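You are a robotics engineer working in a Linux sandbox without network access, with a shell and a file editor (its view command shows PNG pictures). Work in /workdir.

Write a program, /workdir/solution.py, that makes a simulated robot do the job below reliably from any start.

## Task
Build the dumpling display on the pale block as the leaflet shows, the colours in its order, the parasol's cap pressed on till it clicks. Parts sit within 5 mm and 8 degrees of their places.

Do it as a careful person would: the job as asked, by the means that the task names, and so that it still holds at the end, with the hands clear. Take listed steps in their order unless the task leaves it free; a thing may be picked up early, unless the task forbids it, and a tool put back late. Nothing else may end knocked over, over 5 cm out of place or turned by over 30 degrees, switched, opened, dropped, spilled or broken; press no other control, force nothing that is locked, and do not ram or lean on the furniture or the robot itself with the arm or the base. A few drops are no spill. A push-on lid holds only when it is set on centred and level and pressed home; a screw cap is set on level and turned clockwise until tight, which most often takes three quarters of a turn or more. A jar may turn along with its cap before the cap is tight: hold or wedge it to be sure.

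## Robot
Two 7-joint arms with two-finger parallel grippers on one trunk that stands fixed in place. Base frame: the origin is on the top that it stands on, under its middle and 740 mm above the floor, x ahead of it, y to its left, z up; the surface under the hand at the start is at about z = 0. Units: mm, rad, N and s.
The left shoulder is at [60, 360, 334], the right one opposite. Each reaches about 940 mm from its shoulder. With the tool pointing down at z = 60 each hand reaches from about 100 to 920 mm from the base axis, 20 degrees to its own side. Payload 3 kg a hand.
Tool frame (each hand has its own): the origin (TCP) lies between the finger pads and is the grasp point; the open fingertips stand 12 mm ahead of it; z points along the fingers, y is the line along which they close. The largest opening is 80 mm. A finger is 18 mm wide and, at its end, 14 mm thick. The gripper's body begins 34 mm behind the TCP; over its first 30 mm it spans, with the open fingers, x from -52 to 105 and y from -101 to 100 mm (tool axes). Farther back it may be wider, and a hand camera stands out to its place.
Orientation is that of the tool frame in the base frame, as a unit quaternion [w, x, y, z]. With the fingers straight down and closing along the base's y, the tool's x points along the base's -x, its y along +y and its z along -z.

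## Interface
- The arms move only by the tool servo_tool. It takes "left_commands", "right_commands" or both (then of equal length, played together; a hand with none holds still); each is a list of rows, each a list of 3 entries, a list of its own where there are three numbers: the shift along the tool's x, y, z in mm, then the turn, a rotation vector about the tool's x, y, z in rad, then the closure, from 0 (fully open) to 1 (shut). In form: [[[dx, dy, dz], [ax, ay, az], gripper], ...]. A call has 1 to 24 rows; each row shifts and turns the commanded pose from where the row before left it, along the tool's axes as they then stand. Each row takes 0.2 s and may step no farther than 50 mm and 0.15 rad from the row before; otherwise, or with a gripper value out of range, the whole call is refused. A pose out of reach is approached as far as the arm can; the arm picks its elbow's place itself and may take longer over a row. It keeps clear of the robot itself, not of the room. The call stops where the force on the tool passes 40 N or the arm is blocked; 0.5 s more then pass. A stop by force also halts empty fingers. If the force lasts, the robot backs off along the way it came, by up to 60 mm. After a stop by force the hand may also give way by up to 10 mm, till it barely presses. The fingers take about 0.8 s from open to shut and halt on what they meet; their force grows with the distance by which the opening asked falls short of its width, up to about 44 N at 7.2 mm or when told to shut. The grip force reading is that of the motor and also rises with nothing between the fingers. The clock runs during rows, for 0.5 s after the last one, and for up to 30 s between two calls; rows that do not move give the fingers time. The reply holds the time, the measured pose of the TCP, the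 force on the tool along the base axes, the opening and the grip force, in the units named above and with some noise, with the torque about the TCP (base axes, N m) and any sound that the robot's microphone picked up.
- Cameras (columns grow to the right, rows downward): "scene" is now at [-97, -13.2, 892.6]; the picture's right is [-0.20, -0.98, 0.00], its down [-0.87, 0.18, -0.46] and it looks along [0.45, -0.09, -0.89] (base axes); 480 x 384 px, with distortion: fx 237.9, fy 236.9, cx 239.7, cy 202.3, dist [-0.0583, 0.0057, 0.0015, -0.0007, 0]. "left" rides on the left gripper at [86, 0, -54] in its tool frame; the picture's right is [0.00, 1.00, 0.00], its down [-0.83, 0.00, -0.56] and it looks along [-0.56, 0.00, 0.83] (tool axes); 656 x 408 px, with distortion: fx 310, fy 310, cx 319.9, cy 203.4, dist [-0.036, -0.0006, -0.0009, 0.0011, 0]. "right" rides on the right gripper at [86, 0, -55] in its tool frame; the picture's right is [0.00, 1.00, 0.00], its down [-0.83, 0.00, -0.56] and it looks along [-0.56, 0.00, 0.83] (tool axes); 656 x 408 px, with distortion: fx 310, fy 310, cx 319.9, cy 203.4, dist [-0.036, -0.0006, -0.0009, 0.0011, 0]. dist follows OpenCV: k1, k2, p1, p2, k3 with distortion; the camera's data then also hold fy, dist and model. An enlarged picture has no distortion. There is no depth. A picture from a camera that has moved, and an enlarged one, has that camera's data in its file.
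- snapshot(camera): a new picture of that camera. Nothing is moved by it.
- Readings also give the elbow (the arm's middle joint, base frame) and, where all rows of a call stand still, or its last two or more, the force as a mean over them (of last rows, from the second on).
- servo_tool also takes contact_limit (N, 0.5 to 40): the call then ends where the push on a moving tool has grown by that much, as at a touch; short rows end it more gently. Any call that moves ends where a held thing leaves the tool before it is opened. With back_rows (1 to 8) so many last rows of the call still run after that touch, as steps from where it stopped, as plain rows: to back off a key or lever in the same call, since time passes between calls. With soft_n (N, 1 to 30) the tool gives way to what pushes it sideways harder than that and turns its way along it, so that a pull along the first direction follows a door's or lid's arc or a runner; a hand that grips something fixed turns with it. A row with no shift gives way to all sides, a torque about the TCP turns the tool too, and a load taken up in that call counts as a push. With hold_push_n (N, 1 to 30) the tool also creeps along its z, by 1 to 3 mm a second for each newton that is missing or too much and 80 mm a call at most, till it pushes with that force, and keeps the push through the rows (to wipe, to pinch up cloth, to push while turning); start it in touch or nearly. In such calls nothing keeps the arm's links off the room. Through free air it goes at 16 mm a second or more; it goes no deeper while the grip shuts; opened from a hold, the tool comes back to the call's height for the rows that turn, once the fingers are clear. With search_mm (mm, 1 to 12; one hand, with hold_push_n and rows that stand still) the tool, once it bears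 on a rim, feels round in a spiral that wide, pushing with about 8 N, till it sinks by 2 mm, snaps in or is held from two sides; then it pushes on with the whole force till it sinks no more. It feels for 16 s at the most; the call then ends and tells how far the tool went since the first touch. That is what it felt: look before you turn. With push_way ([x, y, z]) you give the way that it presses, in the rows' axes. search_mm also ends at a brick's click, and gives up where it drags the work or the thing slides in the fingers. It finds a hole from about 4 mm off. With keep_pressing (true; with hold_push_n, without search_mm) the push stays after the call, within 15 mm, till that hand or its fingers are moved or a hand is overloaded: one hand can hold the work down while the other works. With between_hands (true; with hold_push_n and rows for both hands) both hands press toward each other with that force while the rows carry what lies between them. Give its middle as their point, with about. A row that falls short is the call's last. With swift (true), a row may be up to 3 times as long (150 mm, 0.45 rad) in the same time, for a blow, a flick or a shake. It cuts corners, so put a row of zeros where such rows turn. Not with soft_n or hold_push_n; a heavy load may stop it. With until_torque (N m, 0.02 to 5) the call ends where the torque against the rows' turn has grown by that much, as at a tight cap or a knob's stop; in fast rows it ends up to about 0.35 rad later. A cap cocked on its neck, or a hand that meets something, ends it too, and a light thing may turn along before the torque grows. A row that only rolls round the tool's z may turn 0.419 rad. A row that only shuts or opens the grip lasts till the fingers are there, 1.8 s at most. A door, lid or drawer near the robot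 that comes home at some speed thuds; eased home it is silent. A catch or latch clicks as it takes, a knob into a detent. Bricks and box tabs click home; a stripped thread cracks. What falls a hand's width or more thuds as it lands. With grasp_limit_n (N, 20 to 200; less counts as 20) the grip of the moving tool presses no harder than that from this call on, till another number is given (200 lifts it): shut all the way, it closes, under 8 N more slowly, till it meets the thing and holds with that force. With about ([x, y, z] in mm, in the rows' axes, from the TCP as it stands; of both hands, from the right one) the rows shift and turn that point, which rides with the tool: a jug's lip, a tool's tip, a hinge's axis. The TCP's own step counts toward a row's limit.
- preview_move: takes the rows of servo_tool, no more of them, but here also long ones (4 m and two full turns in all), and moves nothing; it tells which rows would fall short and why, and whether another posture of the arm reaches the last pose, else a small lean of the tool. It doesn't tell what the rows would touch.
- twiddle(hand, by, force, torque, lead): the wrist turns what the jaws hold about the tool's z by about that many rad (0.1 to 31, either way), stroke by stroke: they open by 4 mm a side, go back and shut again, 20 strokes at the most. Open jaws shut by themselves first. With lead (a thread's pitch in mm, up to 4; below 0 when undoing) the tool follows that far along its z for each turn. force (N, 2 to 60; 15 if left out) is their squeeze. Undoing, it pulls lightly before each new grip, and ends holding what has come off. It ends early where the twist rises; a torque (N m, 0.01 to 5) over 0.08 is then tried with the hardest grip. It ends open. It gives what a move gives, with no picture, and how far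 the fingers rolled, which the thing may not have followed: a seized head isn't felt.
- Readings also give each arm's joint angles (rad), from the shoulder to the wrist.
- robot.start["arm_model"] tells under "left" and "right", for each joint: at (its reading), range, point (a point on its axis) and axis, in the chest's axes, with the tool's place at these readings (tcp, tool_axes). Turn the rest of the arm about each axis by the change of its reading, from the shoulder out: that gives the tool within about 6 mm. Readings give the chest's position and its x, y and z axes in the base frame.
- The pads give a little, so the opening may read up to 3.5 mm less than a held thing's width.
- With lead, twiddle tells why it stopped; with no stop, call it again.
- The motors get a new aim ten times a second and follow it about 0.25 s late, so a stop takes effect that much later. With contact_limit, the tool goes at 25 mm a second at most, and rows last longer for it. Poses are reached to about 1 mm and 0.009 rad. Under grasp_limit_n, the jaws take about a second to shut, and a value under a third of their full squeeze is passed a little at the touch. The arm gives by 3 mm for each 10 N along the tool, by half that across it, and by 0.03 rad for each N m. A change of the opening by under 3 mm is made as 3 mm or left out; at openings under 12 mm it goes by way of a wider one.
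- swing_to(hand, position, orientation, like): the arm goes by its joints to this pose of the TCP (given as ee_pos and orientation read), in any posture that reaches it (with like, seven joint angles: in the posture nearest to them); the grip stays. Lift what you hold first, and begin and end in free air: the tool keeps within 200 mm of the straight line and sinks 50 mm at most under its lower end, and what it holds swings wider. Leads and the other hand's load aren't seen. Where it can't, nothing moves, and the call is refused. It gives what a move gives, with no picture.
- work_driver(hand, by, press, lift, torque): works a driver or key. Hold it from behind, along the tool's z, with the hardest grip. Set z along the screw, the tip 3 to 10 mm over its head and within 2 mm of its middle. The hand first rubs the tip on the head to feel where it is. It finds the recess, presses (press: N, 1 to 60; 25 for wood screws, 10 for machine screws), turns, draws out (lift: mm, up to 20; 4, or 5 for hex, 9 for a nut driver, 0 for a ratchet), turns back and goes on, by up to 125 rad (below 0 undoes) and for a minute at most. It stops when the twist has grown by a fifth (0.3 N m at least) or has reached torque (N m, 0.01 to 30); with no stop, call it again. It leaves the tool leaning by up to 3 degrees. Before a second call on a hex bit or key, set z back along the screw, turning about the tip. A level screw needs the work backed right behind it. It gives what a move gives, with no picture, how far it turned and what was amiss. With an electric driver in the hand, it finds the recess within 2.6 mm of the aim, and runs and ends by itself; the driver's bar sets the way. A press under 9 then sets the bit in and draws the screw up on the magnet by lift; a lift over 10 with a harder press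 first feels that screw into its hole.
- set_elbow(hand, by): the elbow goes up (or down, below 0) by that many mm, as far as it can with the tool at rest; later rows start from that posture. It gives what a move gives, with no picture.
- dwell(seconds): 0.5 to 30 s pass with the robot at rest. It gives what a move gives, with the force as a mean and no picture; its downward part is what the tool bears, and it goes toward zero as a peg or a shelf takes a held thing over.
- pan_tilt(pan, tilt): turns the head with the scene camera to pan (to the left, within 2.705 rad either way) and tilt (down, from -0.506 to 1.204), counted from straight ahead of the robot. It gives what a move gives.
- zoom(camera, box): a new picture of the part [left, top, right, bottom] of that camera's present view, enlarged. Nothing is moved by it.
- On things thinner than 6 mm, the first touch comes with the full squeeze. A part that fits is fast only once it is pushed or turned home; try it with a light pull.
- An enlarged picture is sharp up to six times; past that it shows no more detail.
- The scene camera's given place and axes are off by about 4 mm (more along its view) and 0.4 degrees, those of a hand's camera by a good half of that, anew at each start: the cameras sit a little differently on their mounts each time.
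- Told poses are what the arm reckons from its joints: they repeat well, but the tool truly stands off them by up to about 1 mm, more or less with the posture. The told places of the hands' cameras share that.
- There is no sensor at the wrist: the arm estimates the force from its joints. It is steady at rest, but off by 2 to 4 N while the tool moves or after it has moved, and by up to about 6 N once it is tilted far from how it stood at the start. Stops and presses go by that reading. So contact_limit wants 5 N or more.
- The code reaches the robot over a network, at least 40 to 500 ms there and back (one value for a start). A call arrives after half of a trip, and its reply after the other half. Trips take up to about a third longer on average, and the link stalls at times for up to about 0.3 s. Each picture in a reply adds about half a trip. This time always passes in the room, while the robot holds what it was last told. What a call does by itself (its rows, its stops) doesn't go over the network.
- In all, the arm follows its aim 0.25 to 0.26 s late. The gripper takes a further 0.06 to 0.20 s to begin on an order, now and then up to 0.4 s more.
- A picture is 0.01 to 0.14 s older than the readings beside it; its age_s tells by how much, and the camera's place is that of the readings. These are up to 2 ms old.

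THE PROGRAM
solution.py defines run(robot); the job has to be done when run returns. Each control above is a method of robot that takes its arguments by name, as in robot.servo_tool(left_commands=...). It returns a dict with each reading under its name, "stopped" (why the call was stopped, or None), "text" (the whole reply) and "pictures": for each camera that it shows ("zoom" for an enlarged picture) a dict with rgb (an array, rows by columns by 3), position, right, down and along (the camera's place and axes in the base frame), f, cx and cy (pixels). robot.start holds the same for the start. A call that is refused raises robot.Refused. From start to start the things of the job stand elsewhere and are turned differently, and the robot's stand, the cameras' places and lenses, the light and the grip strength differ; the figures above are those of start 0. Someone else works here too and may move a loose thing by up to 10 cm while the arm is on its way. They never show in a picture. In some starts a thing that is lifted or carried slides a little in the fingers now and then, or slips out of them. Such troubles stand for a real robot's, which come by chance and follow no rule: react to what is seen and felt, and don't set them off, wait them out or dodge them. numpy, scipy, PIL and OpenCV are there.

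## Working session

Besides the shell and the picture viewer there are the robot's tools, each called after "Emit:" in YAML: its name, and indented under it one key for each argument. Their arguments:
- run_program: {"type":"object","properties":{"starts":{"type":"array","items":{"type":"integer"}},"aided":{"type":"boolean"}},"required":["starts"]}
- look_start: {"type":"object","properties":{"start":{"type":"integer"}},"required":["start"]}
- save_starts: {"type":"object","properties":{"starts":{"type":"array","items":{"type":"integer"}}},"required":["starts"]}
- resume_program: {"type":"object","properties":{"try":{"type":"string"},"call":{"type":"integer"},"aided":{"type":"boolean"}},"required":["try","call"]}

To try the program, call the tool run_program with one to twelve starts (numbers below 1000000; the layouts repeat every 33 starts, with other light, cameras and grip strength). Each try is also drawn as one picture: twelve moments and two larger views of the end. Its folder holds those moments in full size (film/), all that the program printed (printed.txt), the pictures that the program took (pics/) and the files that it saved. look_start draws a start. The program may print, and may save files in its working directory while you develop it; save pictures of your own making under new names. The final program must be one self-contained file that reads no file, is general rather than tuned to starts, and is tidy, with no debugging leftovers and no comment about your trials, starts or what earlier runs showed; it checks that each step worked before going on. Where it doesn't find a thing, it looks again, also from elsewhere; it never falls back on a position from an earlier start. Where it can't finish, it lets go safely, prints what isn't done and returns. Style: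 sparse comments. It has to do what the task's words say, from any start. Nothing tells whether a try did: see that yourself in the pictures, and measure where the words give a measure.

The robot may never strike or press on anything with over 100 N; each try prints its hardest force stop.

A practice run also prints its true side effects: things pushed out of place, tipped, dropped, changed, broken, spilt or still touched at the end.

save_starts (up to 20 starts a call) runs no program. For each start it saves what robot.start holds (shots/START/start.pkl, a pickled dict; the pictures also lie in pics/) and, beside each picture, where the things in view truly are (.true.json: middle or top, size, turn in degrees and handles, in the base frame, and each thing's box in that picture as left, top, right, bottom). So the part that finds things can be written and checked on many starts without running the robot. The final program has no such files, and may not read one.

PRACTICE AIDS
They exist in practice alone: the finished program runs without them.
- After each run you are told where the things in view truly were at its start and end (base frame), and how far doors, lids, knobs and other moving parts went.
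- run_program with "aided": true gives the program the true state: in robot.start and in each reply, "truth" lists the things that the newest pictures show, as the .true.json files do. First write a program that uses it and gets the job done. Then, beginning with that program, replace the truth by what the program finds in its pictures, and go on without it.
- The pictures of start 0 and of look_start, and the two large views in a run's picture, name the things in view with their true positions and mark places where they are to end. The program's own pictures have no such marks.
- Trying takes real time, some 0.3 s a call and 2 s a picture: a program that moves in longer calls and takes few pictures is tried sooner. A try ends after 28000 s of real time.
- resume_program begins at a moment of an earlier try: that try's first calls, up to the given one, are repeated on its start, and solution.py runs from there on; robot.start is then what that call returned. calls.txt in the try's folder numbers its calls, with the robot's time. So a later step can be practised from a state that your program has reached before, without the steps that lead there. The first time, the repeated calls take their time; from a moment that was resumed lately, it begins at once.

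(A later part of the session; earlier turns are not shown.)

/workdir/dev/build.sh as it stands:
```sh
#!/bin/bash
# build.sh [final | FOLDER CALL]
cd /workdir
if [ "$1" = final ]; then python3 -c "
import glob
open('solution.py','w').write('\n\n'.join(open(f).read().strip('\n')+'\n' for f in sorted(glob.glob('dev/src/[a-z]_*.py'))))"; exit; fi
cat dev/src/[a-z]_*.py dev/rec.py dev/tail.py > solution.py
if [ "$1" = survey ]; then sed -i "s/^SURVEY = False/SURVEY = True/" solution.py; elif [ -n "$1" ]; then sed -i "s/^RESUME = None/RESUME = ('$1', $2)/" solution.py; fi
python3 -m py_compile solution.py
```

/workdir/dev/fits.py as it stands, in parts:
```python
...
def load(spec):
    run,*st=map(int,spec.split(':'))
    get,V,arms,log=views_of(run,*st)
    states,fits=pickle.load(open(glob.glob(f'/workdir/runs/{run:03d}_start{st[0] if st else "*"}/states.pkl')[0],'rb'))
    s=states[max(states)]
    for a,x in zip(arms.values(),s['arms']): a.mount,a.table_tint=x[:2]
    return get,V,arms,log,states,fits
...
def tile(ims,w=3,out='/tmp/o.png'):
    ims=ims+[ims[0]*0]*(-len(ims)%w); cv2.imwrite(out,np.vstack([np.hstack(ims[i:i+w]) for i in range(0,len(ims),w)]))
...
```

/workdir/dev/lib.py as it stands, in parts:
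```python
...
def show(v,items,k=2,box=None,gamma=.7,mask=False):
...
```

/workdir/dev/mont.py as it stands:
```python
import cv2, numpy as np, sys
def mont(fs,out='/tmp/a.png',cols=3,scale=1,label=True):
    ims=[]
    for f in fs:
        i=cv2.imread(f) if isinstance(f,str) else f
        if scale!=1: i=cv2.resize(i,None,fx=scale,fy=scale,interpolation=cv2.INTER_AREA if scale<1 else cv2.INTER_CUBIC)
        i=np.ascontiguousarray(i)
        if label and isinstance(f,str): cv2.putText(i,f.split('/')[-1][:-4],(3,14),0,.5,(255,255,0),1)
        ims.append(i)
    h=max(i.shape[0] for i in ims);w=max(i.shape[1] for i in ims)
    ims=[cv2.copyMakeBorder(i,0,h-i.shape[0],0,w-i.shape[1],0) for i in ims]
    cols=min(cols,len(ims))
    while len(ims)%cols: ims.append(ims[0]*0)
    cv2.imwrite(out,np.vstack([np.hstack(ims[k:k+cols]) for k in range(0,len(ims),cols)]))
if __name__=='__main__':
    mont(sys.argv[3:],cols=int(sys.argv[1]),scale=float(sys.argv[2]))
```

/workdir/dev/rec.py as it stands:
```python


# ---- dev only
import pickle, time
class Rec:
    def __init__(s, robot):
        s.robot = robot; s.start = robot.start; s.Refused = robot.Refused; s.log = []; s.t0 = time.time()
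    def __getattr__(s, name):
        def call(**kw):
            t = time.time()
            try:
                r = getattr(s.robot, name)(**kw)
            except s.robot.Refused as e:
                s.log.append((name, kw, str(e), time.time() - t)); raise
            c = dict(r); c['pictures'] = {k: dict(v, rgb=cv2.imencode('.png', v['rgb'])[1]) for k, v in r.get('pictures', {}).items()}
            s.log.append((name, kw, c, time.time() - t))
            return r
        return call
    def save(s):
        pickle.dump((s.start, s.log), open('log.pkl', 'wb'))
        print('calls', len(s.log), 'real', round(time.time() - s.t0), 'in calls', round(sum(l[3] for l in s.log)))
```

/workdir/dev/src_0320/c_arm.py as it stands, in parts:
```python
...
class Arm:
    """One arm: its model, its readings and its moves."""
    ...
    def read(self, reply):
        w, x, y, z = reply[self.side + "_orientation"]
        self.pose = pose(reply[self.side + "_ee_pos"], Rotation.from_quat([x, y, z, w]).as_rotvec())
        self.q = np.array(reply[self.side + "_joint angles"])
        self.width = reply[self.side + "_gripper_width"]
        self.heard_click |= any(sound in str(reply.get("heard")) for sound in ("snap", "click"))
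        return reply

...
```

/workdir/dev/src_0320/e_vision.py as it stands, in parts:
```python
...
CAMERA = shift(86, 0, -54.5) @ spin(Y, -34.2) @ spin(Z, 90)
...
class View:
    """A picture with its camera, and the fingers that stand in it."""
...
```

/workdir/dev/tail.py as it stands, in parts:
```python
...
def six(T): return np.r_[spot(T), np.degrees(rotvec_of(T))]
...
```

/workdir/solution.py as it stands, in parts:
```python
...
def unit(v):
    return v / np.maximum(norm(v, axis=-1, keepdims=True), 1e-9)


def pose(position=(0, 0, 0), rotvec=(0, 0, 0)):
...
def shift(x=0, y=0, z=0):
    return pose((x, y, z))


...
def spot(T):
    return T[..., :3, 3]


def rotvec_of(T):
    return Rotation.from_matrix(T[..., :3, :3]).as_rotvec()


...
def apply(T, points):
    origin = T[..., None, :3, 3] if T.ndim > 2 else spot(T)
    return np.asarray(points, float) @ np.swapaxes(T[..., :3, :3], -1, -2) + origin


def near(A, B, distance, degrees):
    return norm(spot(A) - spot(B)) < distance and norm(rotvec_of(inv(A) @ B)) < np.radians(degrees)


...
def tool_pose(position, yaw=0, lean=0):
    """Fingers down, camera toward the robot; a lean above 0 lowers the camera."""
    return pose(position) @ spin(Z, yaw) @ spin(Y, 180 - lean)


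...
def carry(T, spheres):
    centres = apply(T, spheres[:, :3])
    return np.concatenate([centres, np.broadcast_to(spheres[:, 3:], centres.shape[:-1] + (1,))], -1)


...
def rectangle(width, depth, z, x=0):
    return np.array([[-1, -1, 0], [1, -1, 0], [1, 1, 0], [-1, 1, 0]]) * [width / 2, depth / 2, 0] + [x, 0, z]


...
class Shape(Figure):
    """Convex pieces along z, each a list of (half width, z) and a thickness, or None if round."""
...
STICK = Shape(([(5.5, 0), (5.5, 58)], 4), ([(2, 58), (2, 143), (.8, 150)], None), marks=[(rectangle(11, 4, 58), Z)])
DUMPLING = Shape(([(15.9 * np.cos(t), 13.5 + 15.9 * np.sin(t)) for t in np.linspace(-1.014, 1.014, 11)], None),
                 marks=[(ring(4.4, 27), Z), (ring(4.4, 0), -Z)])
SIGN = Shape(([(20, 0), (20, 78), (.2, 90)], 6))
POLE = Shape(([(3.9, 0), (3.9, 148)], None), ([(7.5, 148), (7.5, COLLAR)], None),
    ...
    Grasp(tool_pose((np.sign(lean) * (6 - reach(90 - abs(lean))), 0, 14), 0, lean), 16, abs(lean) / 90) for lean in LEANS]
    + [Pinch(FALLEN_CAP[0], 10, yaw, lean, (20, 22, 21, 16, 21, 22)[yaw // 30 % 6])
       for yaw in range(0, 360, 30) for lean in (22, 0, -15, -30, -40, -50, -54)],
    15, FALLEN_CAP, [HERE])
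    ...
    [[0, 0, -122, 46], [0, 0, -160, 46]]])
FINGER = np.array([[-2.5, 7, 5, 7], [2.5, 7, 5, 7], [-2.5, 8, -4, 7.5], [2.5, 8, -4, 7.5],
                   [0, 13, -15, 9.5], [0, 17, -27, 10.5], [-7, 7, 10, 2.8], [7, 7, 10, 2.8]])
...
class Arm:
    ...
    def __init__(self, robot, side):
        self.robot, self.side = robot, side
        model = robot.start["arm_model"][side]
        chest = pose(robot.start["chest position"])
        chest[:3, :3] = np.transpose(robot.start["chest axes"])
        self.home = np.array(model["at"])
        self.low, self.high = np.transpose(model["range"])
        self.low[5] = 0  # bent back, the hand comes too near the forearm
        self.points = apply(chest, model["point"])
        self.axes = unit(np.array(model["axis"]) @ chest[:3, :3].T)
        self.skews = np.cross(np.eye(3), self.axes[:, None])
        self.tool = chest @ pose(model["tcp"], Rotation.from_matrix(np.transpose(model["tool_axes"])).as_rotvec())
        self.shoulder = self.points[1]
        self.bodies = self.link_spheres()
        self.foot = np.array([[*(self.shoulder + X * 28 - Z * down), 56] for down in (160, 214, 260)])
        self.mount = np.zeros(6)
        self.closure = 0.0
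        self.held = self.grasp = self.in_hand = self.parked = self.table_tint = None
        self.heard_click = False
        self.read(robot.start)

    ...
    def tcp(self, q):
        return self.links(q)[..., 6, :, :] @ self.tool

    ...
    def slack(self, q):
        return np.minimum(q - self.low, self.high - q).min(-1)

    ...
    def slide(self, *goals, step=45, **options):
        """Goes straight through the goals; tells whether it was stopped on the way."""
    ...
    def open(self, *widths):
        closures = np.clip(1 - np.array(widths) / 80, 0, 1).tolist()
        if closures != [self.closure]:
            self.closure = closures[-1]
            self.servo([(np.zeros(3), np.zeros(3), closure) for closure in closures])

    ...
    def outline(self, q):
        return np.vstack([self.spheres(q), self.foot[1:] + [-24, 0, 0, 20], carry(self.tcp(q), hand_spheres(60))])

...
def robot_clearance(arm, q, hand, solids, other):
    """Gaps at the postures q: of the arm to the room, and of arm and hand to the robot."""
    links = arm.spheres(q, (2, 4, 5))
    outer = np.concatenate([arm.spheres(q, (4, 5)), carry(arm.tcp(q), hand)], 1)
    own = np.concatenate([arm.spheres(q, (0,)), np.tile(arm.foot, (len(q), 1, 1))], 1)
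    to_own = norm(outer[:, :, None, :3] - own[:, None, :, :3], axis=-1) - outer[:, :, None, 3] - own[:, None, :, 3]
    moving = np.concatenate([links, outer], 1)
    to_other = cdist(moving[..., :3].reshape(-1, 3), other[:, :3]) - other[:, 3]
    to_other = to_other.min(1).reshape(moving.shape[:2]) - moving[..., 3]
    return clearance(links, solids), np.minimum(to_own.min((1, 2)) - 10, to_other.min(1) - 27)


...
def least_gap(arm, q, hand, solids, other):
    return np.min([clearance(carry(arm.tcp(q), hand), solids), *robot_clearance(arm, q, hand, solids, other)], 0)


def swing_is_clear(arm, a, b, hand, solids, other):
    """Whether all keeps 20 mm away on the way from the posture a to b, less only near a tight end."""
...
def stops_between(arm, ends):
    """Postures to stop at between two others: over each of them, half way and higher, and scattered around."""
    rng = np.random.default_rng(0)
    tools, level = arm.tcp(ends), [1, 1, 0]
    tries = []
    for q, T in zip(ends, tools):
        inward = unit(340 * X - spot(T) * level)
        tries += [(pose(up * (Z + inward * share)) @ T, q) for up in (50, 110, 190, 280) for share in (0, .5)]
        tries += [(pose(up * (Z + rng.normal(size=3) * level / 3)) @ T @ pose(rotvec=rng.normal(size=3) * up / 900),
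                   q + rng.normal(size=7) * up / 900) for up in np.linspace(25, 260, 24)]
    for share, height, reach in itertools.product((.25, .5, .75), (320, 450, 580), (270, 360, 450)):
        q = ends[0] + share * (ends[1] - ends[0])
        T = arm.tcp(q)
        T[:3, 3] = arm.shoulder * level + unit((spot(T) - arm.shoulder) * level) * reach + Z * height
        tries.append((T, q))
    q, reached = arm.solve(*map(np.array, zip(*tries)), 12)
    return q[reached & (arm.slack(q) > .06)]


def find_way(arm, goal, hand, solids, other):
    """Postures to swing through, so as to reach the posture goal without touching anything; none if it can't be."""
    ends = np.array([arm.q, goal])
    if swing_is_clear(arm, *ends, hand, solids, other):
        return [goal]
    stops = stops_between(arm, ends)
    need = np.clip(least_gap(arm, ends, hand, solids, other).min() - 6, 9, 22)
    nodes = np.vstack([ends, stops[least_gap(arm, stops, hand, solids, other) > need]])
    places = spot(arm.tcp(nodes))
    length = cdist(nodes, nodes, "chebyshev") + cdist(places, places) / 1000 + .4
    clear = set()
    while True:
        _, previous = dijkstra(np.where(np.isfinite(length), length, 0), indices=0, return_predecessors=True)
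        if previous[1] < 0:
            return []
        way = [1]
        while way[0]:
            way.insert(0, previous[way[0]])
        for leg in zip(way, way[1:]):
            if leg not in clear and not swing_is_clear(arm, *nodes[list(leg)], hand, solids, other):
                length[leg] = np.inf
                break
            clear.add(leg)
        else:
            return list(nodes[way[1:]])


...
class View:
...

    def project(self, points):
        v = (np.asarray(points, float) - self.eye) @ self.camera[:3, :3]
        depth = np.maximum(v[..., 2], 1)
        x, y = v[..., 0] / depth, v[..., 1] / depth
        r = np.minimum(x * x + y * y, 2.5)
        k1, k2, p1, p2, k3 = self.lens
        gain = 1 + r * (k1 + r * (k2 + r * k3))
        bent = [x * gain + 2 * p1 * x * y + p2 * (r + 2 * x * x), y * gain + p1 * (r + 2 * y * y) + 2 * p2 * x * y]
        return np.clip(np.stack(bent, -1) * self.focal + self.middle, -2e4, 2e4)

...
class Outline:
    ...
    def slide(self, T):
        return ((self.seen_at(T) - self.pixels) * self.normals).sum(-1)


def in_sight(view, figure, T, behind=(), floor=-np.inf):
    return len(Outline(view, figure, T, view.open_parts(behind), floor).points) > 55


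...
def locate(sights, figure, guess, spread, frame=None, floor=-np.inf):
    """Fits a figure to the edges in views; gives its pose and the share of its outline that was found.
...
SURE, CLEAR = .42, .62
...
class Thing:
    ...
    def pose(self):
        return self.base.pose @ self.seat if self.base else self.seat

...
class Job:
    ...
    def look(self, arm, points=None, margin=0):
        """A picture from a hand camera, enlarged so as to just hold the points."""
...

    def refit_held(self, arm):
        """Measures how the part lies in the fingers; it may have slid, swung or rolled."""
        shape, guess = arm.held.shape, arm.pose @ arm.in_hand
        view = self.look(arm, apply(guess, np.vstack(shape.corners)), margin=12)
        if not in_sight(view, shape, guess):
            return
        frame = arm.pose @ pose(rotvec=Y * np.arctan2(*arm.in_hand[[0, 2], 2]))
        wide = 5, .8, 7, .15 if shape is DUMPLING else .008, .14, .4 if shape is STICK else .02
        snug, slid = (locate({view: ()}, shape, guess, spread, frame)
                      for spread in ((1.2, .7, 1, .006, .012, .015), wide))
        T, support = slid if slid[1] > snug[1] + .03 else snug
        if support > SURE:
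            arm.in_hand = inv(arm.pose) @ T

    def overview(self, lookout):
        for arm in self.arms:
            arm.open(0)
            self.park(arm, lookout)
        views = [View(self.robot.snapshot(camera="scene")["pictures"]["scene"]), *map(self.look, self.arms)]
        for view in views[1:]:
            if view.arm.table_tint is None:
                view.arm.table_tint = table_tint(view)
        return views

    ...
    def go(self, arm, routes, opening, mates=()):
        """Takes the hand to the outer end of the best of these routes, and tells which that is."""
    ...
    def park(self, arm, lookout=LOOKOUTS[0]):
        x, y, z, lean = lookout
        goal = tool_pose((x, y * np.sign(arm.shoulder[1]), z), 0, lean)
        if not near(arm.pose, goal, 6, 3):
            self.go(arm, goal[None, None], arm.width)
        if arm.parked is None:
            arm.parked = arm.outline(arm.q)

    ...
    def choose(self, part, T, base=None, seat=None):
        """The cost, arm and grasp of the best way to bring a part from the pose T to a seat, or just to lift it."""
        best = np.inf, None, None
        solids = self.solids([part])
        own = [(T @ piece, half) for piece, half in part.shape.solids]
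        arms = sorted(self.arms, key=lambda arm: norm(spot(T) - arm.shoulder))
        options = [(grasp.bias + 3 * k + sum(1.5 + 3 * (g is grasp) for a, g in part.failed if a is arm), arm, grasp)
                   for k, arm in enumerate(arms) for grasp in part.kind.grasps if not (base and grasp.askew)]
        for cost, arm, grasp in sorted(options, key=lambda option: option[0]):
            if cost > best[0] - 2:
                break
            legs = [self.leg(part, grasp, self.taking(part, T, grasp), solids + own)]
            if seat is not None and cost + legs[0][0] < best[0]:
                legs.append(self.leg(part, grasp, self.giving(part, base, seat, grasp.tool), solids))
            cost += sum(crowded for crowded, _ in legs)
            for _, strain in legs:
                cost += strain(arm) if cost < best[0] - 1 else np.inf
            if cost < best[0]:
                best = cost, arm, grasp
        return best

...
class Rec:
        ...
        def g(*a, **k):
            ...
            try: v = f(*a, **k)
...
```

```bash
cd /workdir; python3 - <<'E'
from dev.ed import *
rep(B,'''SIGN = Shape(([(20, 0), (20, 78), (.2, 90)], 6))''','''SIGN = Shape(([(20, 0), (20, 78), (.2, 90)], 6),
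             marks=[(rectangle(0, 6, 78, 20 * side)[1:3], unit(X * side + Z / 2)) for side in (1, -1)])''')
rep(B,'''(20, 22, 21, 16, 21, 22)[yaw // 30 % 6])
       for yaw in range(0, 360, 30) for lean''','''(16, 18, 21, 22, 22, 22, 20)[abs(yaw % 180 - 90) // 15])
       for yaw in range(0, 360, 15) for lean''')
rep(C,'''FINGER = np.array''','''PALM = np.array([[0, y, -40, 51] for y in range(-50, 51, 25)])  # what the robot keeps away from its own foot
FINGER = np.array''')
rep(C,'for down in (160, 214, 260)]','for down in (160, 200, 240)]')
rep(C,'self.foot[1:] + [-24, 0, 0, 20]','self.foot[1:] + [-24, 0, -15, 20]')
rep(D,'carry(arm.tcp(q), hand)], 1)\n    own','carry(arm.tcp(q), np.vstack([hand, PALM]))], 1)\n    own')
rep(D,'moving = np.concatenate([links, outer], 1)','moving = np.concatenate([links, outer[:, :-len(PALM)]], 1)')
sub(D,'def find_way',None,'''def shortest_way(arm, nodes, clear):
    """The shortest chain of clear swings from the first posture to the second, by way of the others."""
    places = spot(arm.tcp(nodes))
    length = cdist(nodes, nodes, "chebyshev") + cdist(places, places) / 1000 + .4
    leg_is_clear = functools.cache(lambda a, b: clear(nodes[a], nodes[b]))
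    while True:
        _, previous = dijkstra(length, indices=0, return_predecessors=True)
        if previous[1] < 0:
            return []
        way = [1]
        while way[0]:
            way.insert(0, previous[way[0]])
        blocked = next((leg for leg in zip(way, way[1:]) if not leg_is_clear(*leg)), None)
        if not blocked:
            return list(nodes[way[1:]])
        length[blocked] = 0


def grope(arm, ends, roomy, clear):
    """Grows random chains of swings from both ends till two of them join; gives the stops on that way."""
    rng = np.random.default_rng(0)
    trees = [[[q]] for q in ends]
    for side in (0, 1) * 120:
        aims = ends[0] + rng.uniform() * (ends[1] - ends[0]) + rng.normal(size=(30, 7)) * .6
        chain = min(trees[side], key=lambda chain: norm(chain[-1] - aims[0]))
        steps, forward = aims - chain[-1], 1 - 2 * side
        for q in roomy(chain[-1] + steps * np.minimum(1, rng.uniform(.3, 1.5) / np.abs(steps).max(1))[:, None])[:1]:
            if clear(*[chain[-1], q][::forward]):
                trees[side].append([*chain, q])
                far = min(trees[1 - side], key=lambda chain: norm(chain[-1] - q))
                if clear(*[q, far[-1]][::forward]):
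                    return [*chain[1:], q, *far[1:]]
    return []


def find_way(arm, goal, hand, solids, other):
    """Postures to swing through, so as to reach the posture goal without touching anything; none if it can't be."""
    ends = np.array([arm.q, goal])
    need = np.clip(least_gap(arm, ends, hand, solids, other).min() - 6, 9, 22)

    def roomy(q):
        high = spot(arm.tcp(q))[:, 2] > spot(arm.tcp(ends))[:, 2].min()
        return q[high & (arm.slack(q) > .06) & (least_gap(arm, q, hand, solids, other) > need)]

    def clear(a, b):
        return swing_is_clear(arm, a, b, hand, solids, other)

    if clear(*ends):
        return [goal]
    return (shortest_way(arm, np.vstack([ends, roomy(stops_between(arm, ends))]), clear)
            or shortest_way(arm, np.vstack([ends, *grope(arm, ends, roomy, clear)]), clear))
''')
rep(D,'    return q[reached & (arm.slack(q) > .06)]\n','    return q[reached]\n')
rep(E_,'''    def project(self, points):''','''    def from_tool(self):
        """Changes over to the tool's frame."""
        back = inv(self.tool)
        self.camera, self.eye = back @ self.camera, apply(back, self.eye)
        self.fingers = [apply(back, piece) for piece in self.fingers]
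        return self

    def project(self, points):''')
sub(G,'    def refit_held','    def overview','''    def refit_held(self, arm):
        """Measures how the part lies in the fingers. If it seems to have slid, a look from higher up has to agree."""
        shape, sights = arm.held.shape, {}
        frame = pose(rotvec=Y * np.arctan2(*arm.in_hand[[0, 2], 2]))
        wide = 5, .8, 7, .15 if shape is DUMPLING else .008, .14, .4 if shape is STICK else .02
        for rise in 0, 25:
            if rise:
                arm.slide(shift(z=rise) @ arm.pose)
            view = self.look(arm, apply(arm.pose @ arm.in_hand, np.vstack(shape.corners)), margin=12).from_tool()
            if not in_sight(view, shape, arm.in_hand):
                return
            sights[view] = ()
            snug, slid = (locate(sights, shape, arm.in_hand, spread, frame)
                          for spread in ((1.2, .7, 1, .006, .012, .015), wide))
            T, support = slid if slid[1] > snug[1] + .03 else snug
            if near(T, arm.in_hand, 2.5, 2.5):
                break
        if support > SURE:
            arm.in_hand = T

''')
rep(G,'sum(1.5 + 3 * (g is grasp)','sum(1.5 + 5 * (g is grasp)')
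E
dev/build.sh; cat dev/lib.py | head -50
cat > /tmp/t.py <<'E'
import sys; sys.path.insert(0,'/workdir')
from dev.fits import *
import solution as S
OLD=Shape(([(20, 0), (20, 78), (.2, 90)], 6))
def test(spec,groups):
    get,V,arms,log,states,fits=load(spec)
    for calls in groups:
        f=[f for f in fits if f[0]==calls[0] and f[4]==-1][0]; vs=[get(c) for c in calls]; g=inv(vs[0].tool)@f[2]
        sights={v.from_tool():() for v in vs}; frame=pose(rotvec=Y*np.arctan2(*g[[0,2],2])); o=[]
        for shape in (OLD,SIGN):
            for spread in ((1.2,.7,1,.006,.012,.015),(5,.8,7,.008,.14,.02)):
                T,s=locate(sights,shape,g,spread,frame); o.append(f'{s:.2f} {(spot(T)-spot(g)).round(1)}{np.degrees(rotvec_of(T@inv(g)))[1]:.1f}')
        print(spec,calls,' | '.join(o))
test('37:44',[(322,),(337,),(337,343),(358,),(375,),(375,378),(375,384),(375,400)])
for d in sorted(glob.glob('runs/0[23]*_start*/states.pkl')):
    st,fits=pickle.load(open(d,'rb'))
    if st and min(st)<100:
        c=[f[0] for f in fits if f[1]=='sign' and f[4]==-1][:1]
        if c: test(d[5:8]+':'+d.split('start')[1].split('/')[0],[c])
E
python3 - < /tmp/t.py | sed 's/  */ /g; s/\[ /[/g'
```

```text
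import sys,glob,pickle,time,json,types
sys.path.insert(0,'/workdir/dev')
for f in sorted(glob.glob('/workdir/dev/src/[a-z]_*.py')): exec(compile(open(f).read(),f,'exec'))
from mont import mont
np.set_printoptions(precision=2,suppress=True,linewidth=170)
class Rb:
    def __init__(s,start): s.start=start
def views_of(run,start=None):
    s,log=pickle.load(open(glob.glob(f'/workdir/runs/{run:03d}_start{"*" if start is None else start}/log.pkl')[0],'rb'))[:2]
    arms={k:Arm(Rb(s),k) for k in('left','right')}; V={}
    for i,(n,k,r,t) in enumerate(log):
        if isinstance(r,str): continue
        if 'left_ee_pos' in r:
            for a in arms.values(): a.read(r)
        for c,p in r['pictures'].items():
            V[i+1]=(dict(p,rgb=cv2.imdecode(p['rgb'],1)),k.get('camera'),{k:(a.pose,a.width) for k,a in arms.items()},c)
    def get(i):
        p,cam,st,c=V[i]; a=arms.get(cam)
        if a: a.pose,a.width=st[cam]
        return View(p,a)
    return get,V,arms,log
def show(v,items,k=2,box=None,gamma=.7,mask=False):
    im=(255*(v.rgb[:,:,::-1]/255.)**gamma).astype(np.uint8)
    if mask: im[v.open_parts()<.5]//=2
    im=cv2.resize(im,None,fx=k,fy=k,interpolation=cv2.INTER_CUBIC); U=[]
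    for sh,T in items:
        l=Outline(v,sh,T,v.open_parts()); U.append(l.pixels)
        for u in l.pixels: cv2.circle(im,tuple(np.round((u+.5)*k-.5).astype(int)),1 if k>1 else 0,(0,255,0),-1)
    if box=='auto':
        U=np.vstack(U); 
        if not len(U): return im
        box=[*np.maximum(U.min(0)-25,0),*(U.max(0)+25)]
    if box is not None: b=(np.array(box)*k).astype(int); im=im[b[1]:b[3],b[0]:b[2]]
    return im
def six(T): return np.r_[spot(T),np.degrees(rotvec_of(T))]
def topdown(v,z=10,s=2.4,X0=760,X1=20,Y0=300,Y1=-760):
    y,x=np.meshgrid(np.arange(Y0,Y1,-s),np.arange(X0,X1,-s)); P=np.stack([x,y,x*0+z],-1)
    return v.sample(v.rgb,v.project(P))[:,:,::-1].copy(), (lambda p:(int((Y0-p[1])/s),int((X0-p[0])/s)))
SURV=[4,5,8,10,11,14,17,20,26,28,30]
37:44 (322,) 0.72 [-0.6 -1.2 -0.9]0.1 | 0.73 [0.7 -1.2 -2.3]3.2 | 0.70 [-1. -1.3 0.2]-0.2 | 0.75 [-0.7 -1.4 0.8]1.7
37:44 (337,) 0.69 [0.1 -0.8 -1.6]0.3 | 0.73 [2. -0.8 -3.9]5.2 | 0.67 [-0.1 -1. -0.4]0.6 | 0.70 [0.3 -0.9 0. ]3.1
37:44 (337, 343) 0.57 [-0.4 -0.4 -0.4]0.1 | 0.57 [-0.2 -0.4 -0.6]0.7 | 0.57 [-0.3 -0.4 -0.5]0.1 | 0.56 [-0.3 -0.4 -0.5]0.2
37:44 (358,) 0.71 [-1.6 -1. 3.6]-0.8 | 0.74 [-1.9 -1. 3.5]-1.6 | 0.55 [0.5 -1. -0.7]0.4 | 0.75 [-2.2 -0.9 2.4]-4.9
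37:44 (375,) 0.68 [-0.3 0.6 0. ]0.2 | 0.76 [4.3 0.7 2.8]5.4 | 0.72 [0.2 0.5 -0.6]-0.2 | 0.71 [-5.3 0.8 -1.4]-3.4
37:44 (375, 378) 0.44 [-0.4 1.3 0. ]0.2 | 0.49 [4. 1.3 3.1]5.6 | 0.44 [0.1 1.4 -0.5]-0.2 | 0.43 [-2.2 1.3 11.7]4.6
37:44 (375, 384) 0.47 [-0.3 1.2 0. ]0.2 | 0.51 [3.9 1.1 3.3]5.8 | 0.55 [0.1 1.3 -0.6]-0.2 | 0.55 [0.1 1. -0.6]-0.2
37:44 (375, 400) 0.46 [-0.4 0.8 0.1]0.2 | 0.50 [4.2 1. 3. ]5.6 | 0.52 [0.1 0.9 -0.5]-0.2 | 0.52 [-1.7 1. -0.9]-1.3
023:7 [355] 0.88 [0.1 0.7 0.2]-0.1 | 0.82 [3. 0.8 1.4]2.5 | 0.91 [0. 0.7 0.3]-0.1 | 0.85 [3.7 1.1 0.5]2.0
023:9 [371] 0.93 [0.2 0.1 -0.6]0.1 | 0.93 [0.1 0.1 -0.8]-0.5 | 0.93 [0.1 0.1 -0.7]-0.1 | 0.93 [0.1 0.1 -0.7]-0.1
025:12 [365] 0.90 [-0.4 0.4 0. ]-0.0 | 0.91 [-0.6 0.4 0.2]0.1 | 0.93 [-0.5 0.4 0.1]0.0 | 0.94 [-0.5 0.4 0.1]0.0
025:15 [396] 0.94 [-1.9 0.2 -0.4]-0.3 | 0.95 [-1.7 0.2 -0.3]0.7 | 0.94 [-1.7 0.2 -0.3]0.7 | 0.94 [-1.7 0.2 -0.3]0.8
025:16 [345] 0.93 [0.1 0.2 -0.6]0.2 | 0.94 [0.2 0.2 -0.5]1.0 | 0.93 [0.1 0.2 -0.6]0.2 | 0.94 [0.1 0.2 -0.6]0.3
025:18 [325] 0.55 [1.5 -0.5 3.3]-0.0 | 0.71 [-1.7 1. 7.8]2.6 | 0.65 [1.9 -0.5 2.7]-0.5 | 0.82 [-2.9 -0.5 9.3]-0.1
025:19 [332] 0.84 [0.5 -0.3 0.2]-0.0 | 0.81 [3. -0.7 0.5]1.5 | 0.89 [0.8 -0.2 -0.1]-0.2 | 0.85 [3.4 0.6 0. ]1.2
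025:21 [337] 0.87 [0.4 -0.8 0.2]0.2 | 0.86 [-0. -0.8 0.8]0.5 | 0.90 [0.6 -0.8 -0. ]0.1 | 0.90 [0.6 -0.8 -0. ]0.0
032:28 [192] 0.92 [-2.1 0.1 0.3]-0.4 | 0.93 [-2.2 0.1 0.2]0.2 | 0.91 [-1.9 0. 0.1]0.1 | 0.93 [-2.2 0.1 0.3]0.1
032:49 [123] 0.87 [-0.5 -0.6 0.1]0.0 | 0.87 [-0.9 -0.7 0.8]0.8 | 0.82 [-0.5 -0.6 -0.2]-0.3 | 0.76 [-0.9 -0.6 -0.1]-0.6
032:51 [223] 0.55 [-0.2 0.2 0.3]0.1 | 0.50 [-0.8 0.3 0.5]-0.0 | 0.68 [-0.2 0.2 0.3]0.1 | 0.68 [-0.2 0.2 0.3]0.1
037:13 [308] 0.91 [-0.1 -0.1 0. ]-0.1 | 0.90 [-1. -0.1 1.1]0.4 | 0.93 [0.1 -0.1 -0.2]-0.3 | 0.93 [0.1 -0.1 -0.2]-0.2
037:25 [322] 0.85 [-0.2 0.5 -0.3]-0.1 | 0.83 [-0.6 0.6 0.1]0.1 | 0.89 [-0. 0.5 -0.6]-0.3 | 0.89 [0. 0.5 -0.7]-0.3
037:26 [326] 0.85 [0.2 -0.2 0.8]-0.0 | 0.86 [0.9 0.5 2.6]1.9 | 0.89 [0.3 -0.3 0.7]-0.1 | 0.90 [3.7 0.8 0.9]1.8
037:44 [322] 0.72 [-0.6 -1.2 -0.9]0.1 | 0.73 [0.7 -1.2 -2.3]3.2 | 0.70 [-1. -1.3 0.2]-0.2 | 0.75 [-0.7 -1.4 0.8]1.7
037:49 [317] 0.88 [-0.9 -0.5 -0.4]-0.0 | 0.89 [-0.7 -0.5 -0.1]1.3 | 0.87 [-0.8 -0.5 -0.3]0.4 | 0.87 [-0.8 -0.5 -0.3]0.5
037:51 [360] 0.85 [-0.1 0.5 -0. ]-0.1 | 0.86 [0.1 0.5 -0.3]-0.3 | 0.89 [0. 0.5 -0.2]-0.2 | 0.90 [0. 0.5 -0.2]-0.2
```

```bash
cd /workdir; cat > /tmp/t3.py <<'E'
exec(open('/tmp/t.py').read().split("def test")[0])
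get,V,arms,log,states,fits=load('37:44'); ims=[]
for c in (322,337,375,378):
    f=[f for f in fits if f[0]==(375 if c==378 else c) and f[4]==-1][0]; g=inv(get(f[0]).tool)@f[2]; v=get(c).from_tool(); print(c,six(v.camera).round(2))
    frame=pose(rotvec=Y*np.arctan2(*g[[0,2],2]))
    T,s=locate({v:()},SIGN,g,(1.2,.7,1,.006,.012,.015),frame); print(s)
    ims.append(show(v,[(SIGN,T)],k=2,box=[260,30,410,408],gamma=.6))
tile(ims,4)
E
python3 - < /tmp/t3.py
```

```text
322 [ 85.6   1.3 -52.1 -26.9 -26.8  87.2]
0.7010870123537297
337 [ 85.9   1.4 -52.5 -26.9 -26.7  87.1]
0.6681057294249612
375 [ 84.9   2.2 -52.1 -27.  -26.9  87. ]
0.722124316127661
378 [ 85.2   3.  -52.1 -26.9 -26.9  87.1]
0.6335523342408976
```

View /tmp/o.png

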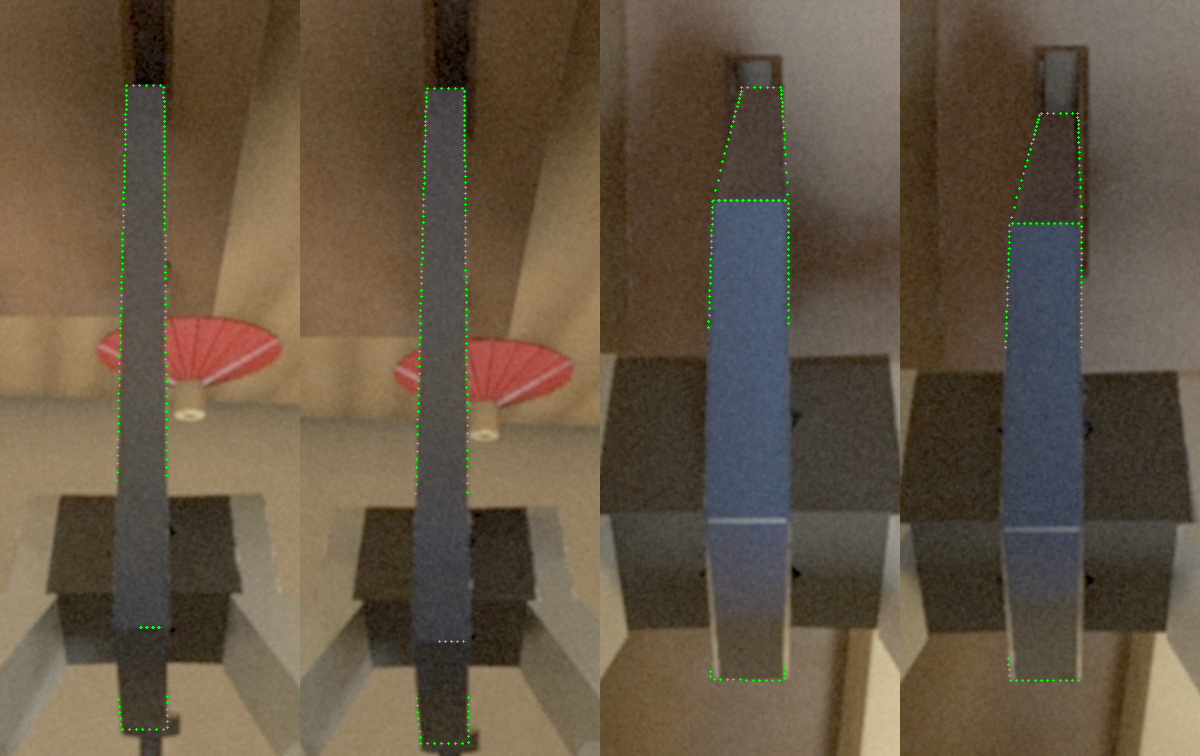

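```bash
cd /workdir; cat > /tmp/t3.py <<'E'
import sys; sys.path.insert(0,'/workdir')
from dev.fits import *
for spec in ('37:44','37:51','37:13'):
    get,V,arms,log,states,fits=load(spec)
    s0=pickle.load(open(f'runs/037_start{spec[3:]}/log.pkl','rb'))[0]
    K={}
    for side in arms:
        a=Arm(Rb(s0),side); p=s0['pictures'][side]
        if p['rgb'].ndim<3: p=dict(p,rgb=cv2.imdecode(p['rgb'],1))
        K[side]=inv(a.pose)@View(p).told; print(side,six(K[side]),six(CAMERA))
    D=[]
    for c in V:
        if V[c][1] in arms and log[c-1][0] in('zoom','snapshot'):
            v=get(c); d=inv(v.tool)@v.told@inv(K[V[c][1]]); D.append((log[c-2][0],*six(d)))
    print([k for k in log[max(V)-1][2] if k!='text'][:8])
    for n in ('swing_to','servo_tool','zoom'):
        a=np.array([d[1:] for d in D if d[0]==n]); print(spec,n,len(a),'rms',np.sqrt((a**2).mean(0)),'max',abs(a).max(0))
E
python3 - < /tmp/t3.py; cat dev/rec.py
```

```text
left [ 85.9    0.7  -54.8  -26.8  -26.77  87.09] [ 86.     0.   -54.5  -26.79 -26.79  87.08]
right [ 86.1   -0.3  -54.9  -26.83 -26.77  87.06] [ 86.     0.   -54.5  -26.79 -26.79  87.08]
['stopped', '3.78 times; it has an f, cx and cy of its own', 'pictures']
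37:44 swing_to 78 rms [0.45 0.95 0.32 0.07 0.07 0.06] max [1.3  1.67 1.19 0.28 0.29 0.24]
37:44 servo_tool 17 rms [0.59 0.81 0.38 0.06 0.07 0.05] max [1.13 1.66 0.88 0.15 0.16 0.12]
37:44 zoom 66 rms [0.45 0.55 0.37 0.13 0.11 0.09] max [1.24 1.9  1.09 0.33 0.45 0.28]
left [ 86.2    0.4  -54.8  -26.79 -26.75  87.07] [ 86.     0.   -54.5  -26.79 -26.79  87.08]
right [ 86.    -0.3  -55.1  -26.8  -26.76  87.09] [ 86.     0.   -54.5  -26.79 -26.79  87.08]
['stopped', '4.19 times; it has an f, cx and cy of its own', 'pictures']
37:51 swing_to 53 rms [0.57 0.49 0.32 0.06 0.07 0.06] max [1.49 1.14 1.   0.17 0.2  0.14]
37:51 servo_tool 20 rms [0.4  0.41 0.28 0.06 0.05 0.05] max [0.92 0.77 0.78 0.13 0.11 0.11]
37:51 zoom 46 rms [0.48 0.5  0.31 0.12 0.09 0.09] max [1.19 1.86 0.71 0.24 0.19 0.51]
left [ 86.1   -0.17 -55.   -26.85 -26.75  87.02] [ 86.     0.   -54.5  -26.79 -26.79  87.08]
right [ 85.81  -0.3  -54.53 -26.85 -26.83  87.09] [ 86.     0.   -54.5  -26.79 -26.79  87.08]
['stopped', '4.20 times; it has an f, cx and cy of its own', 'pictures']
37:13 swing_to 47 rms [0.39 0.36 0.39 0.07 0.06 0.07] max [0.97 0.94 0.87 0.15 0.16 0.26]
37:13 servo_tool 19 rms [0.49 0.33 0.46 0.07 0.09 0.05] max [0.91 0.72 0.87 0.17 0.18 0.11]
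37:13 zoom 33 rms [0.43 0.32 0.37 0.13 0.11 0.1 ] max [1.03 1.11 0.99 0.47 0.34 0.49]


# ---- dev only
import pickle, time
class Rec:
    def __init__(s, robot):
        s.robot = robot; s.start = robot.start; s.Refused = robot.Refused; s.log = []; s.t0 = time.time()
    def __getattr__(s, name):
        def call(**kw):
            t = time.time()
            try:
                r = getattr(s.robot, name)(**kw)
            except s.robot.Refused as e:
                s.log.append((name, kw, str(e), time.time() - t)); raise
            c = dict(r); c['pictures'] = {k: dict(v, rgb=cv2.imencode('.png', v['rgb'])[1]) for k, v in r.get('pictures', {}).items()}
            s.log.append((name, kw, c, time.time() - t))
            return r
        return call
    def save(s):
        pickle.dump((s.start, s.log), open('log.pkl', 'wb'))
        print('calls', len(s.log), 'real', round(time.time() - s.t0), 'in calls', round(sum(l[3] for l in s.log)))
```

```bash
cd /workdir; cat > /tmp/t3.py <<'E'
import sys; sys.path.insert(0,'/workdir')
from dev.fits import *
get,V,arms,log,states,fits=load('37:44')
for c in list(range(372,392))+list(range(60,68)):
    n,k,r,t=log[c-1]
    if c in V and V[c][1] in arms:
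        v=get(c); T=v.told@inv(CAMERA); print(c,n,'tool from cam',six(T)[:3],'d',six(inv(v.tool)@T), list(r['pictures'].values())[0].get('age_s'), list(r['pictures'].values())[0]['position'])
    elif isinstance(r,dict): print(c,n,r['left_ee_pos'],r['left_orientation'],r['t'],r['left_joint angles'][:3])
print(log[374][2]['text'])
E
python3 - < /tmp/t3.py | cut -c1-200
```

```text
372 servo_tool [286.1, -280.9, 91.1] [0.176, 0.718, -0.646, 0.193] 696.1 [0.492, 0.853, 0.663]
373 servo_tool [286.2, -281.2, 146.8] [0.175, 0.718, -0.646, 0.192] 697.5 [0.387, 0.77, 0.801]
374 swing_to [285.6, -279.0, 130.9] [0.184, 0.713, -0.647, 0.197] 719.0 [0.414, 0.789, 0.752]
375 zoom tool from cam [ 285.48 -278.    131.11] d [-0.75  0.02 -0.7   0.05 -0.17 -0.05] 0.041 [ 290.5 -323.2  222.2]
376 zoom tool from cam [ 285.7  -277.87  131.12] d [-0.84 -0.2  -0.77  0.08 -0.19 -0.06] 0.043 [ 290.7 -323.1  222.2]
377 swing_to [287.8, -279.9, 131.9] [0.151, 0.726, -0.649, 0.167] 721.1 [0.412, 0.787, 0.794]
378 zoom tool from cam [ 287.09 -279.37  132.26] d [-0.39  0.65 -0.59  0.05 -0.08  0.07] 0.033 [ 293.1 -332.5  218.9]
379 zoom tool from cam [ 287.19 -279.29  132.24] d [-0.45  0.54 -0.6   0.04 -0.06  0.07] 0.052 [ 293.2 -332.4  218.9]
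380 servo_tool [287.3, -276.1, 108.4] [0.125, 0.728, -0.656, 0.156] 723.2 [0.452, 0.812, 0.756]
381 servo_tool [287.2, -276.1, 107.8] [0.125, 0.728, -0.656, 0.156] 724.5 [0.454, 0.812, 0.754]
382 servo_tool [288.0, -275.8, 127.7] [0.127, 0.732, -0.652, 0.153] 725.3 [0.419, 0.782, 0.799]
383 swing_to [288.2, -276.2, 128.0] [0.126, 0.73, -0.653, 0.156] 726.4 [0.492, 0.731, 0.712]
384 zoom tool from cam [ 287.47 -275.26  128.33] d [-0.8   0.61 -0.71 -0.05 -0.1  -0.05] 0.024 [ 292.6 -332.9  212.1]
385 zoom tool from cam [ 287.47 -275.38  128.51] d [-0.62  0.62 -0.84 -0.05 -0.09 -0.05] 0.039 [ 292.6 -333.   212.3]
386 servo_tool [287.4, -272.2, 108.3] [0.108, 0.737, -0.653, 0.138] 728.6 [0.515, 0.761, 0.695]
387 servo_tool [287.7, -271.6, 108.5] [0.106, 0.737, -0.653, 0.137] 729.6 [0.513, 0.759, 0.698]
388 servo_tool [287.3, -271.6, 108.5] [0.106, 0.737, -0.653, 0.138] 730.7 [0.517, 0.757, 0.695]
389 servo_tool [287.4, -271.9, 108.2] [0.107, 0.738, -0.653, 0.135] 731.9 [0.511, 0.761, 0.7]
390 servo_tool [287.0, -271.3, 123.7] [0.104, 0.738, -0.653, 0.133] 732.8 [0.489, 0.737, 0.733]
391 swing_to [287.4, -272.4, 123.6] [0.105, 0.738, -0.653, 0.134] 733.7 [0.466, 0.754, 0.759]
60 swing_to [209.4, 42.7, 185.7] [0.003, 0.992, 0.001, -0.13] 117.1 [1.241, -0.274, -0.199]
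61 zoom tool from cam [208.16  43.1  186.5 ] d [-1.4  -0.4  -0.46  0.05 -0.   -0.01] 0.032 [305.3  43.5 217. ]
62 zoom tool from cam [208.26  43.   186.61] d [-1.34 -0.3  -0.58  0.05 -0.   -0.  ] 0.024 [305.4  43.4 217.1]
63 servo_tool [209.2, 42.9, 166.5] [-0.001, 0.992, 0.001, -0.129] 119.1 [1.251, -0.216, -0.201]
64 servo_tool [209.1, 43.2, 138.1] [0.003, 0.992, 0.0, -0.13] 122.1 [1.271, -0.129, -0.206]
65 servo_tool [208.6, 43.4, 138.0] [0.003, 0.992, 0.0, -0.13] 124.2 [1.271, -0.129, -0.204]
66 servo_tool [208.6, 43.5, 193.7] [0.003, 0.992, 0.001, -0.129] 125.2 [1.225, -0.298, -0.183]
67 zoom tool from cam [207.59  44.02 193.8 ] d [-1.   -0.52  0.15  0.07 -0.06 -0.  ] 0.03 [304.7  44.4 224.4]
1.71 times; it has an f, cx and cy of its own
```

```bash
cd /workdir; cat > /tmp/t3.py <<'E'
import sys; sys.path.insert(0,'/workdir')
from dev.fits import *
get,V,arms,log,states,fits=load('37:44')
R=[(l[2]['right_ee_pos'],l[2]['right_orientation'],l[2]['right_joint angles']) for l in log[315:560] if isinstance(l[2],dict) and 'left_ee_pos' in l[2]]
for k in range(3): print(np.std([r[k] for r in R],0)*(1,1000,1000)[k])
print([r[0] for r in R[:8]])
Ks=[]
for f in sorted(glob.glob('shots/*/start.pkl')):
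    s0=pickle.load(open(f,'rb'))
    for side in arms:
        a=Arm(Rb(s0),side); Ks.append(six(inv(CAMERA)@inv(a.pose)@View(s0['pictures'][side]).told))
print(len(Ks),np.mean(Ks,0),np.std(Ks,0), six(CAMERA@pose(np.mean(Ks,0)[:3],np.radians(np.mean(Ks,0)[3:]))))
E
python3 - < /tmp/t3.py | cut -c1-260
```

```text
[0.03 0.05 0.04]
[0. 0. 0. 0.]
[0.79 0.   0.98 0.   0.   0.   0.  ]
[[400.1, -340.1, 599.7], [400.1, -340.1, 599.6], [400.1, -340.1, 599.6], [400.1, -340.2, 599.6], [400.1, -340.0, 599.6], [400.1, -340.1, 599.6], [400.1, -340.0, 599.7], [400.1, -340.0, 599.6]]
66 [-0.06  0.47 -0.12 -0.02 -0.   -0.  ] [0.41 0.38 0.28 0.06 0.05 0.05] [ 85.67  -0.06 -54.86 -26.8  -26.81  87.07]
```

```bash
cd /workdir; cat > /tmp/t3.py <<'E'
import sys; sys.path.insert(0,'/workdir')
from dev.fits import *
for spec in ('37:44','37:51'):
    get,V,arms,log,states,fits=load(spec)
    s0=pickle.load(open(f'runs/037_start{spec[3:]}/log.pkl','rb'))[0]
    K={side:inv(Arm(Rb(s0),side).pose)@View(s0['pictures'][side]).told for side in arms}
    D={}
    for c in V:
        side=V[c][1]
        if side in arms and log[c-1][0] in('zoom','snapshot'):
            n,k,r,_=[l for l in log[:c] if l[0] in('swing_to','servo_tool')][-1]
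            own=k.get('hand')==side or side+'_commands' in k
            v=get(c); d=v.told@inv(K[side]); D.setdefault((side,own,n),[]).append(spot(d)-spot(v.tool))
    for k,a in sorted(D.items()): print(spec,k,len(a),np.mean(a,0),np.std(a,0))
E
python3 - < /tmp/t3.py | cut -c1-260
```

```text
37:44 ('left', False, 'servo_tool') 7 [-0.25 -0.16  0.11] [0. 0. 0.]
37:44 ('left', False, 'swing_to') 26 [-0.37 -0.15 -0.04] [0.09 0.13 0.13]
37:44 ('left', True, 'servo_tool') 15 [-0.62  0.2   0.02] [0.53 0.59 0.37]
37:44 ('left', True, 'swing_to') 98 [-0.59  0.43  0.14] [0.64 0.44 0.32]
37:44 ('right', True, 'servo_tool') 9 [-0.03 -0.35 -0.2 ] [0.15 0.31 0.14]
37:44 ('right', True, 'swing_to') 32 [-0.16 -0.15 -0.08] [0.29 0.4  0.33]
37:51 ('left', False, 'servo_tool') 5 [-0.14  0.32 -0.04] [0.   0.   0.04]
37:51 ('left', False, 'swing_to') 8 [ 0.11  0.14 -0.12] [0.03 0.1  0.03]
37:51 ('left', True, 'servo_tool') 11 [-0.11 -0.06 -0.05] [0.39 0.22 0.11]
37:51 ('left', True, 'swing_to') 37 [-0.11  0.25  0.  ] [0.4  0.42 0.22]
37:51 ('right', True, 'servo_tool') 16 [-0.35 -0.29 -0.34] [0.23 0.24 0.18]
37:51 ('right', True, 'swing_to') 50 [-0.41 -0.33 -0.19] [0.54 0.44 0.26]
```

```bash
cd /workdir; cat > /tmp/t3.py <<'E'
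import sys; sys.path.insert(0,'/workdir')
from dev.fits import *
for spec in ('37:44','37:51'):
    get,V,arms,log,states,fits=load(spec)
    s0=pickle.load(open(f'runs/037_start{spec[3:]}/log.pkl','rb'))[0]
    K={side:inv(Arm(Rb(s0),side).pose)@View(s0['pictures'][side]).told for side in arms}
    for c in V:
        side=V[c][1]
        if side in arms and log[c-1][0] in('zoom','snapshot') and c<len(log):
            n,k,r,_=[l for l in log[:c] if l[0] in('swing_to','servo_tool')][-1]
            own=k.get('hand')==side or side+'_commands' in k
            n2,k2,r2,_=log[c]
            if own and n2 in('swing_to','servo_tool') and isinstance(r2,dict) and not (k2.get('hand')==side or side+'_commands' in k2):
                v=get(c); d=v.told@inv(K[side]); print(spec,c,n,'cam-before',spot(d)-spot(v.tool),'after-before',r2[side+'_ee_pos']-spot(v.tool))
E
python3 - < /tmp/t3.py | cut -c1-260
```

```text
37:44 10 swing_to cam-before [-0.09 -0.03 -0.42] after-before [ 0.1  0.3 -0.1]
37:44 28 swing_to cam-before [-0.09 -0.73 -0.14] after-before [0. 0. 0.]
37:44 610 swing_to cam-before [-0.45 -0.16  0.21] after-before [-0.3  0.5  0.6]
37:44 628 swing_to cam-before [ 0.01 -0.5   0.41] after-before [ 0.2 -0.3  0.4]
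37:51 9 swing_to cam-before [-0.29  0.13 -0.61] after-before [0.2 0.2 0. ]
37:51 24 swing_to cam-before [ 0.01 -0.48 -0.52] after-before [ 0.  -0.1 -0.1]
37:51 237 servo_tool cam-before [-0.32 -0.19 -0.4 ] after-before [0. 0. 0.]
```

```bash
cd /workdir; cat > dev/probe7.py <<'E'

np.set_printoptions(precision=2,suppress=True,linewidth=200)
def run(robot):
    j=Job(robot); rng=np.random.default_rng(0)
    for arm in j.arms: arm.slide(shift(z=400 - arm.pose[2, 3]) @ arm.pose)
    for arm in j.arms: j.park(arm)
    for arm in j.arms:
        K=inv(Arm(robot,arm.side).pose)@View(robot.start['pictures'][arm.side]).told
        for k in range(12):
            g=tool_pose((rng.uniform(230,420),np.sign(arm.shoulder[1])*rng.uniform(-50,400),rng.uniform(380,430)),rng.uniform(-120,120),rng.uniform(-30,30))
            try: j.go(arm,g[None,None],80)
            except Trouble: continue
            if k%3==2: arm.slide(shift(z=20)@arm.pose)
            a=arm.pose; c1=j.look(arm).told@inv(K); arm.read(robot.dwell(seconds=1)); b=arm.pose; c2=j.look(arm).told@inv(K)
            print(arm.side[0],k,'creep',spot(b)-spot(a),'cam1-b',spot(c1)-spot(b),'cam2-b',spot(c2)-spot(b),'tool',spot(inv(b)@c2),'goal',spot(b)-spot(g))
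        j.park(arm)
E
cat dev/src/[a-z]_*.py dev/probe7.py > solution.py
```

```text
(no output)
```

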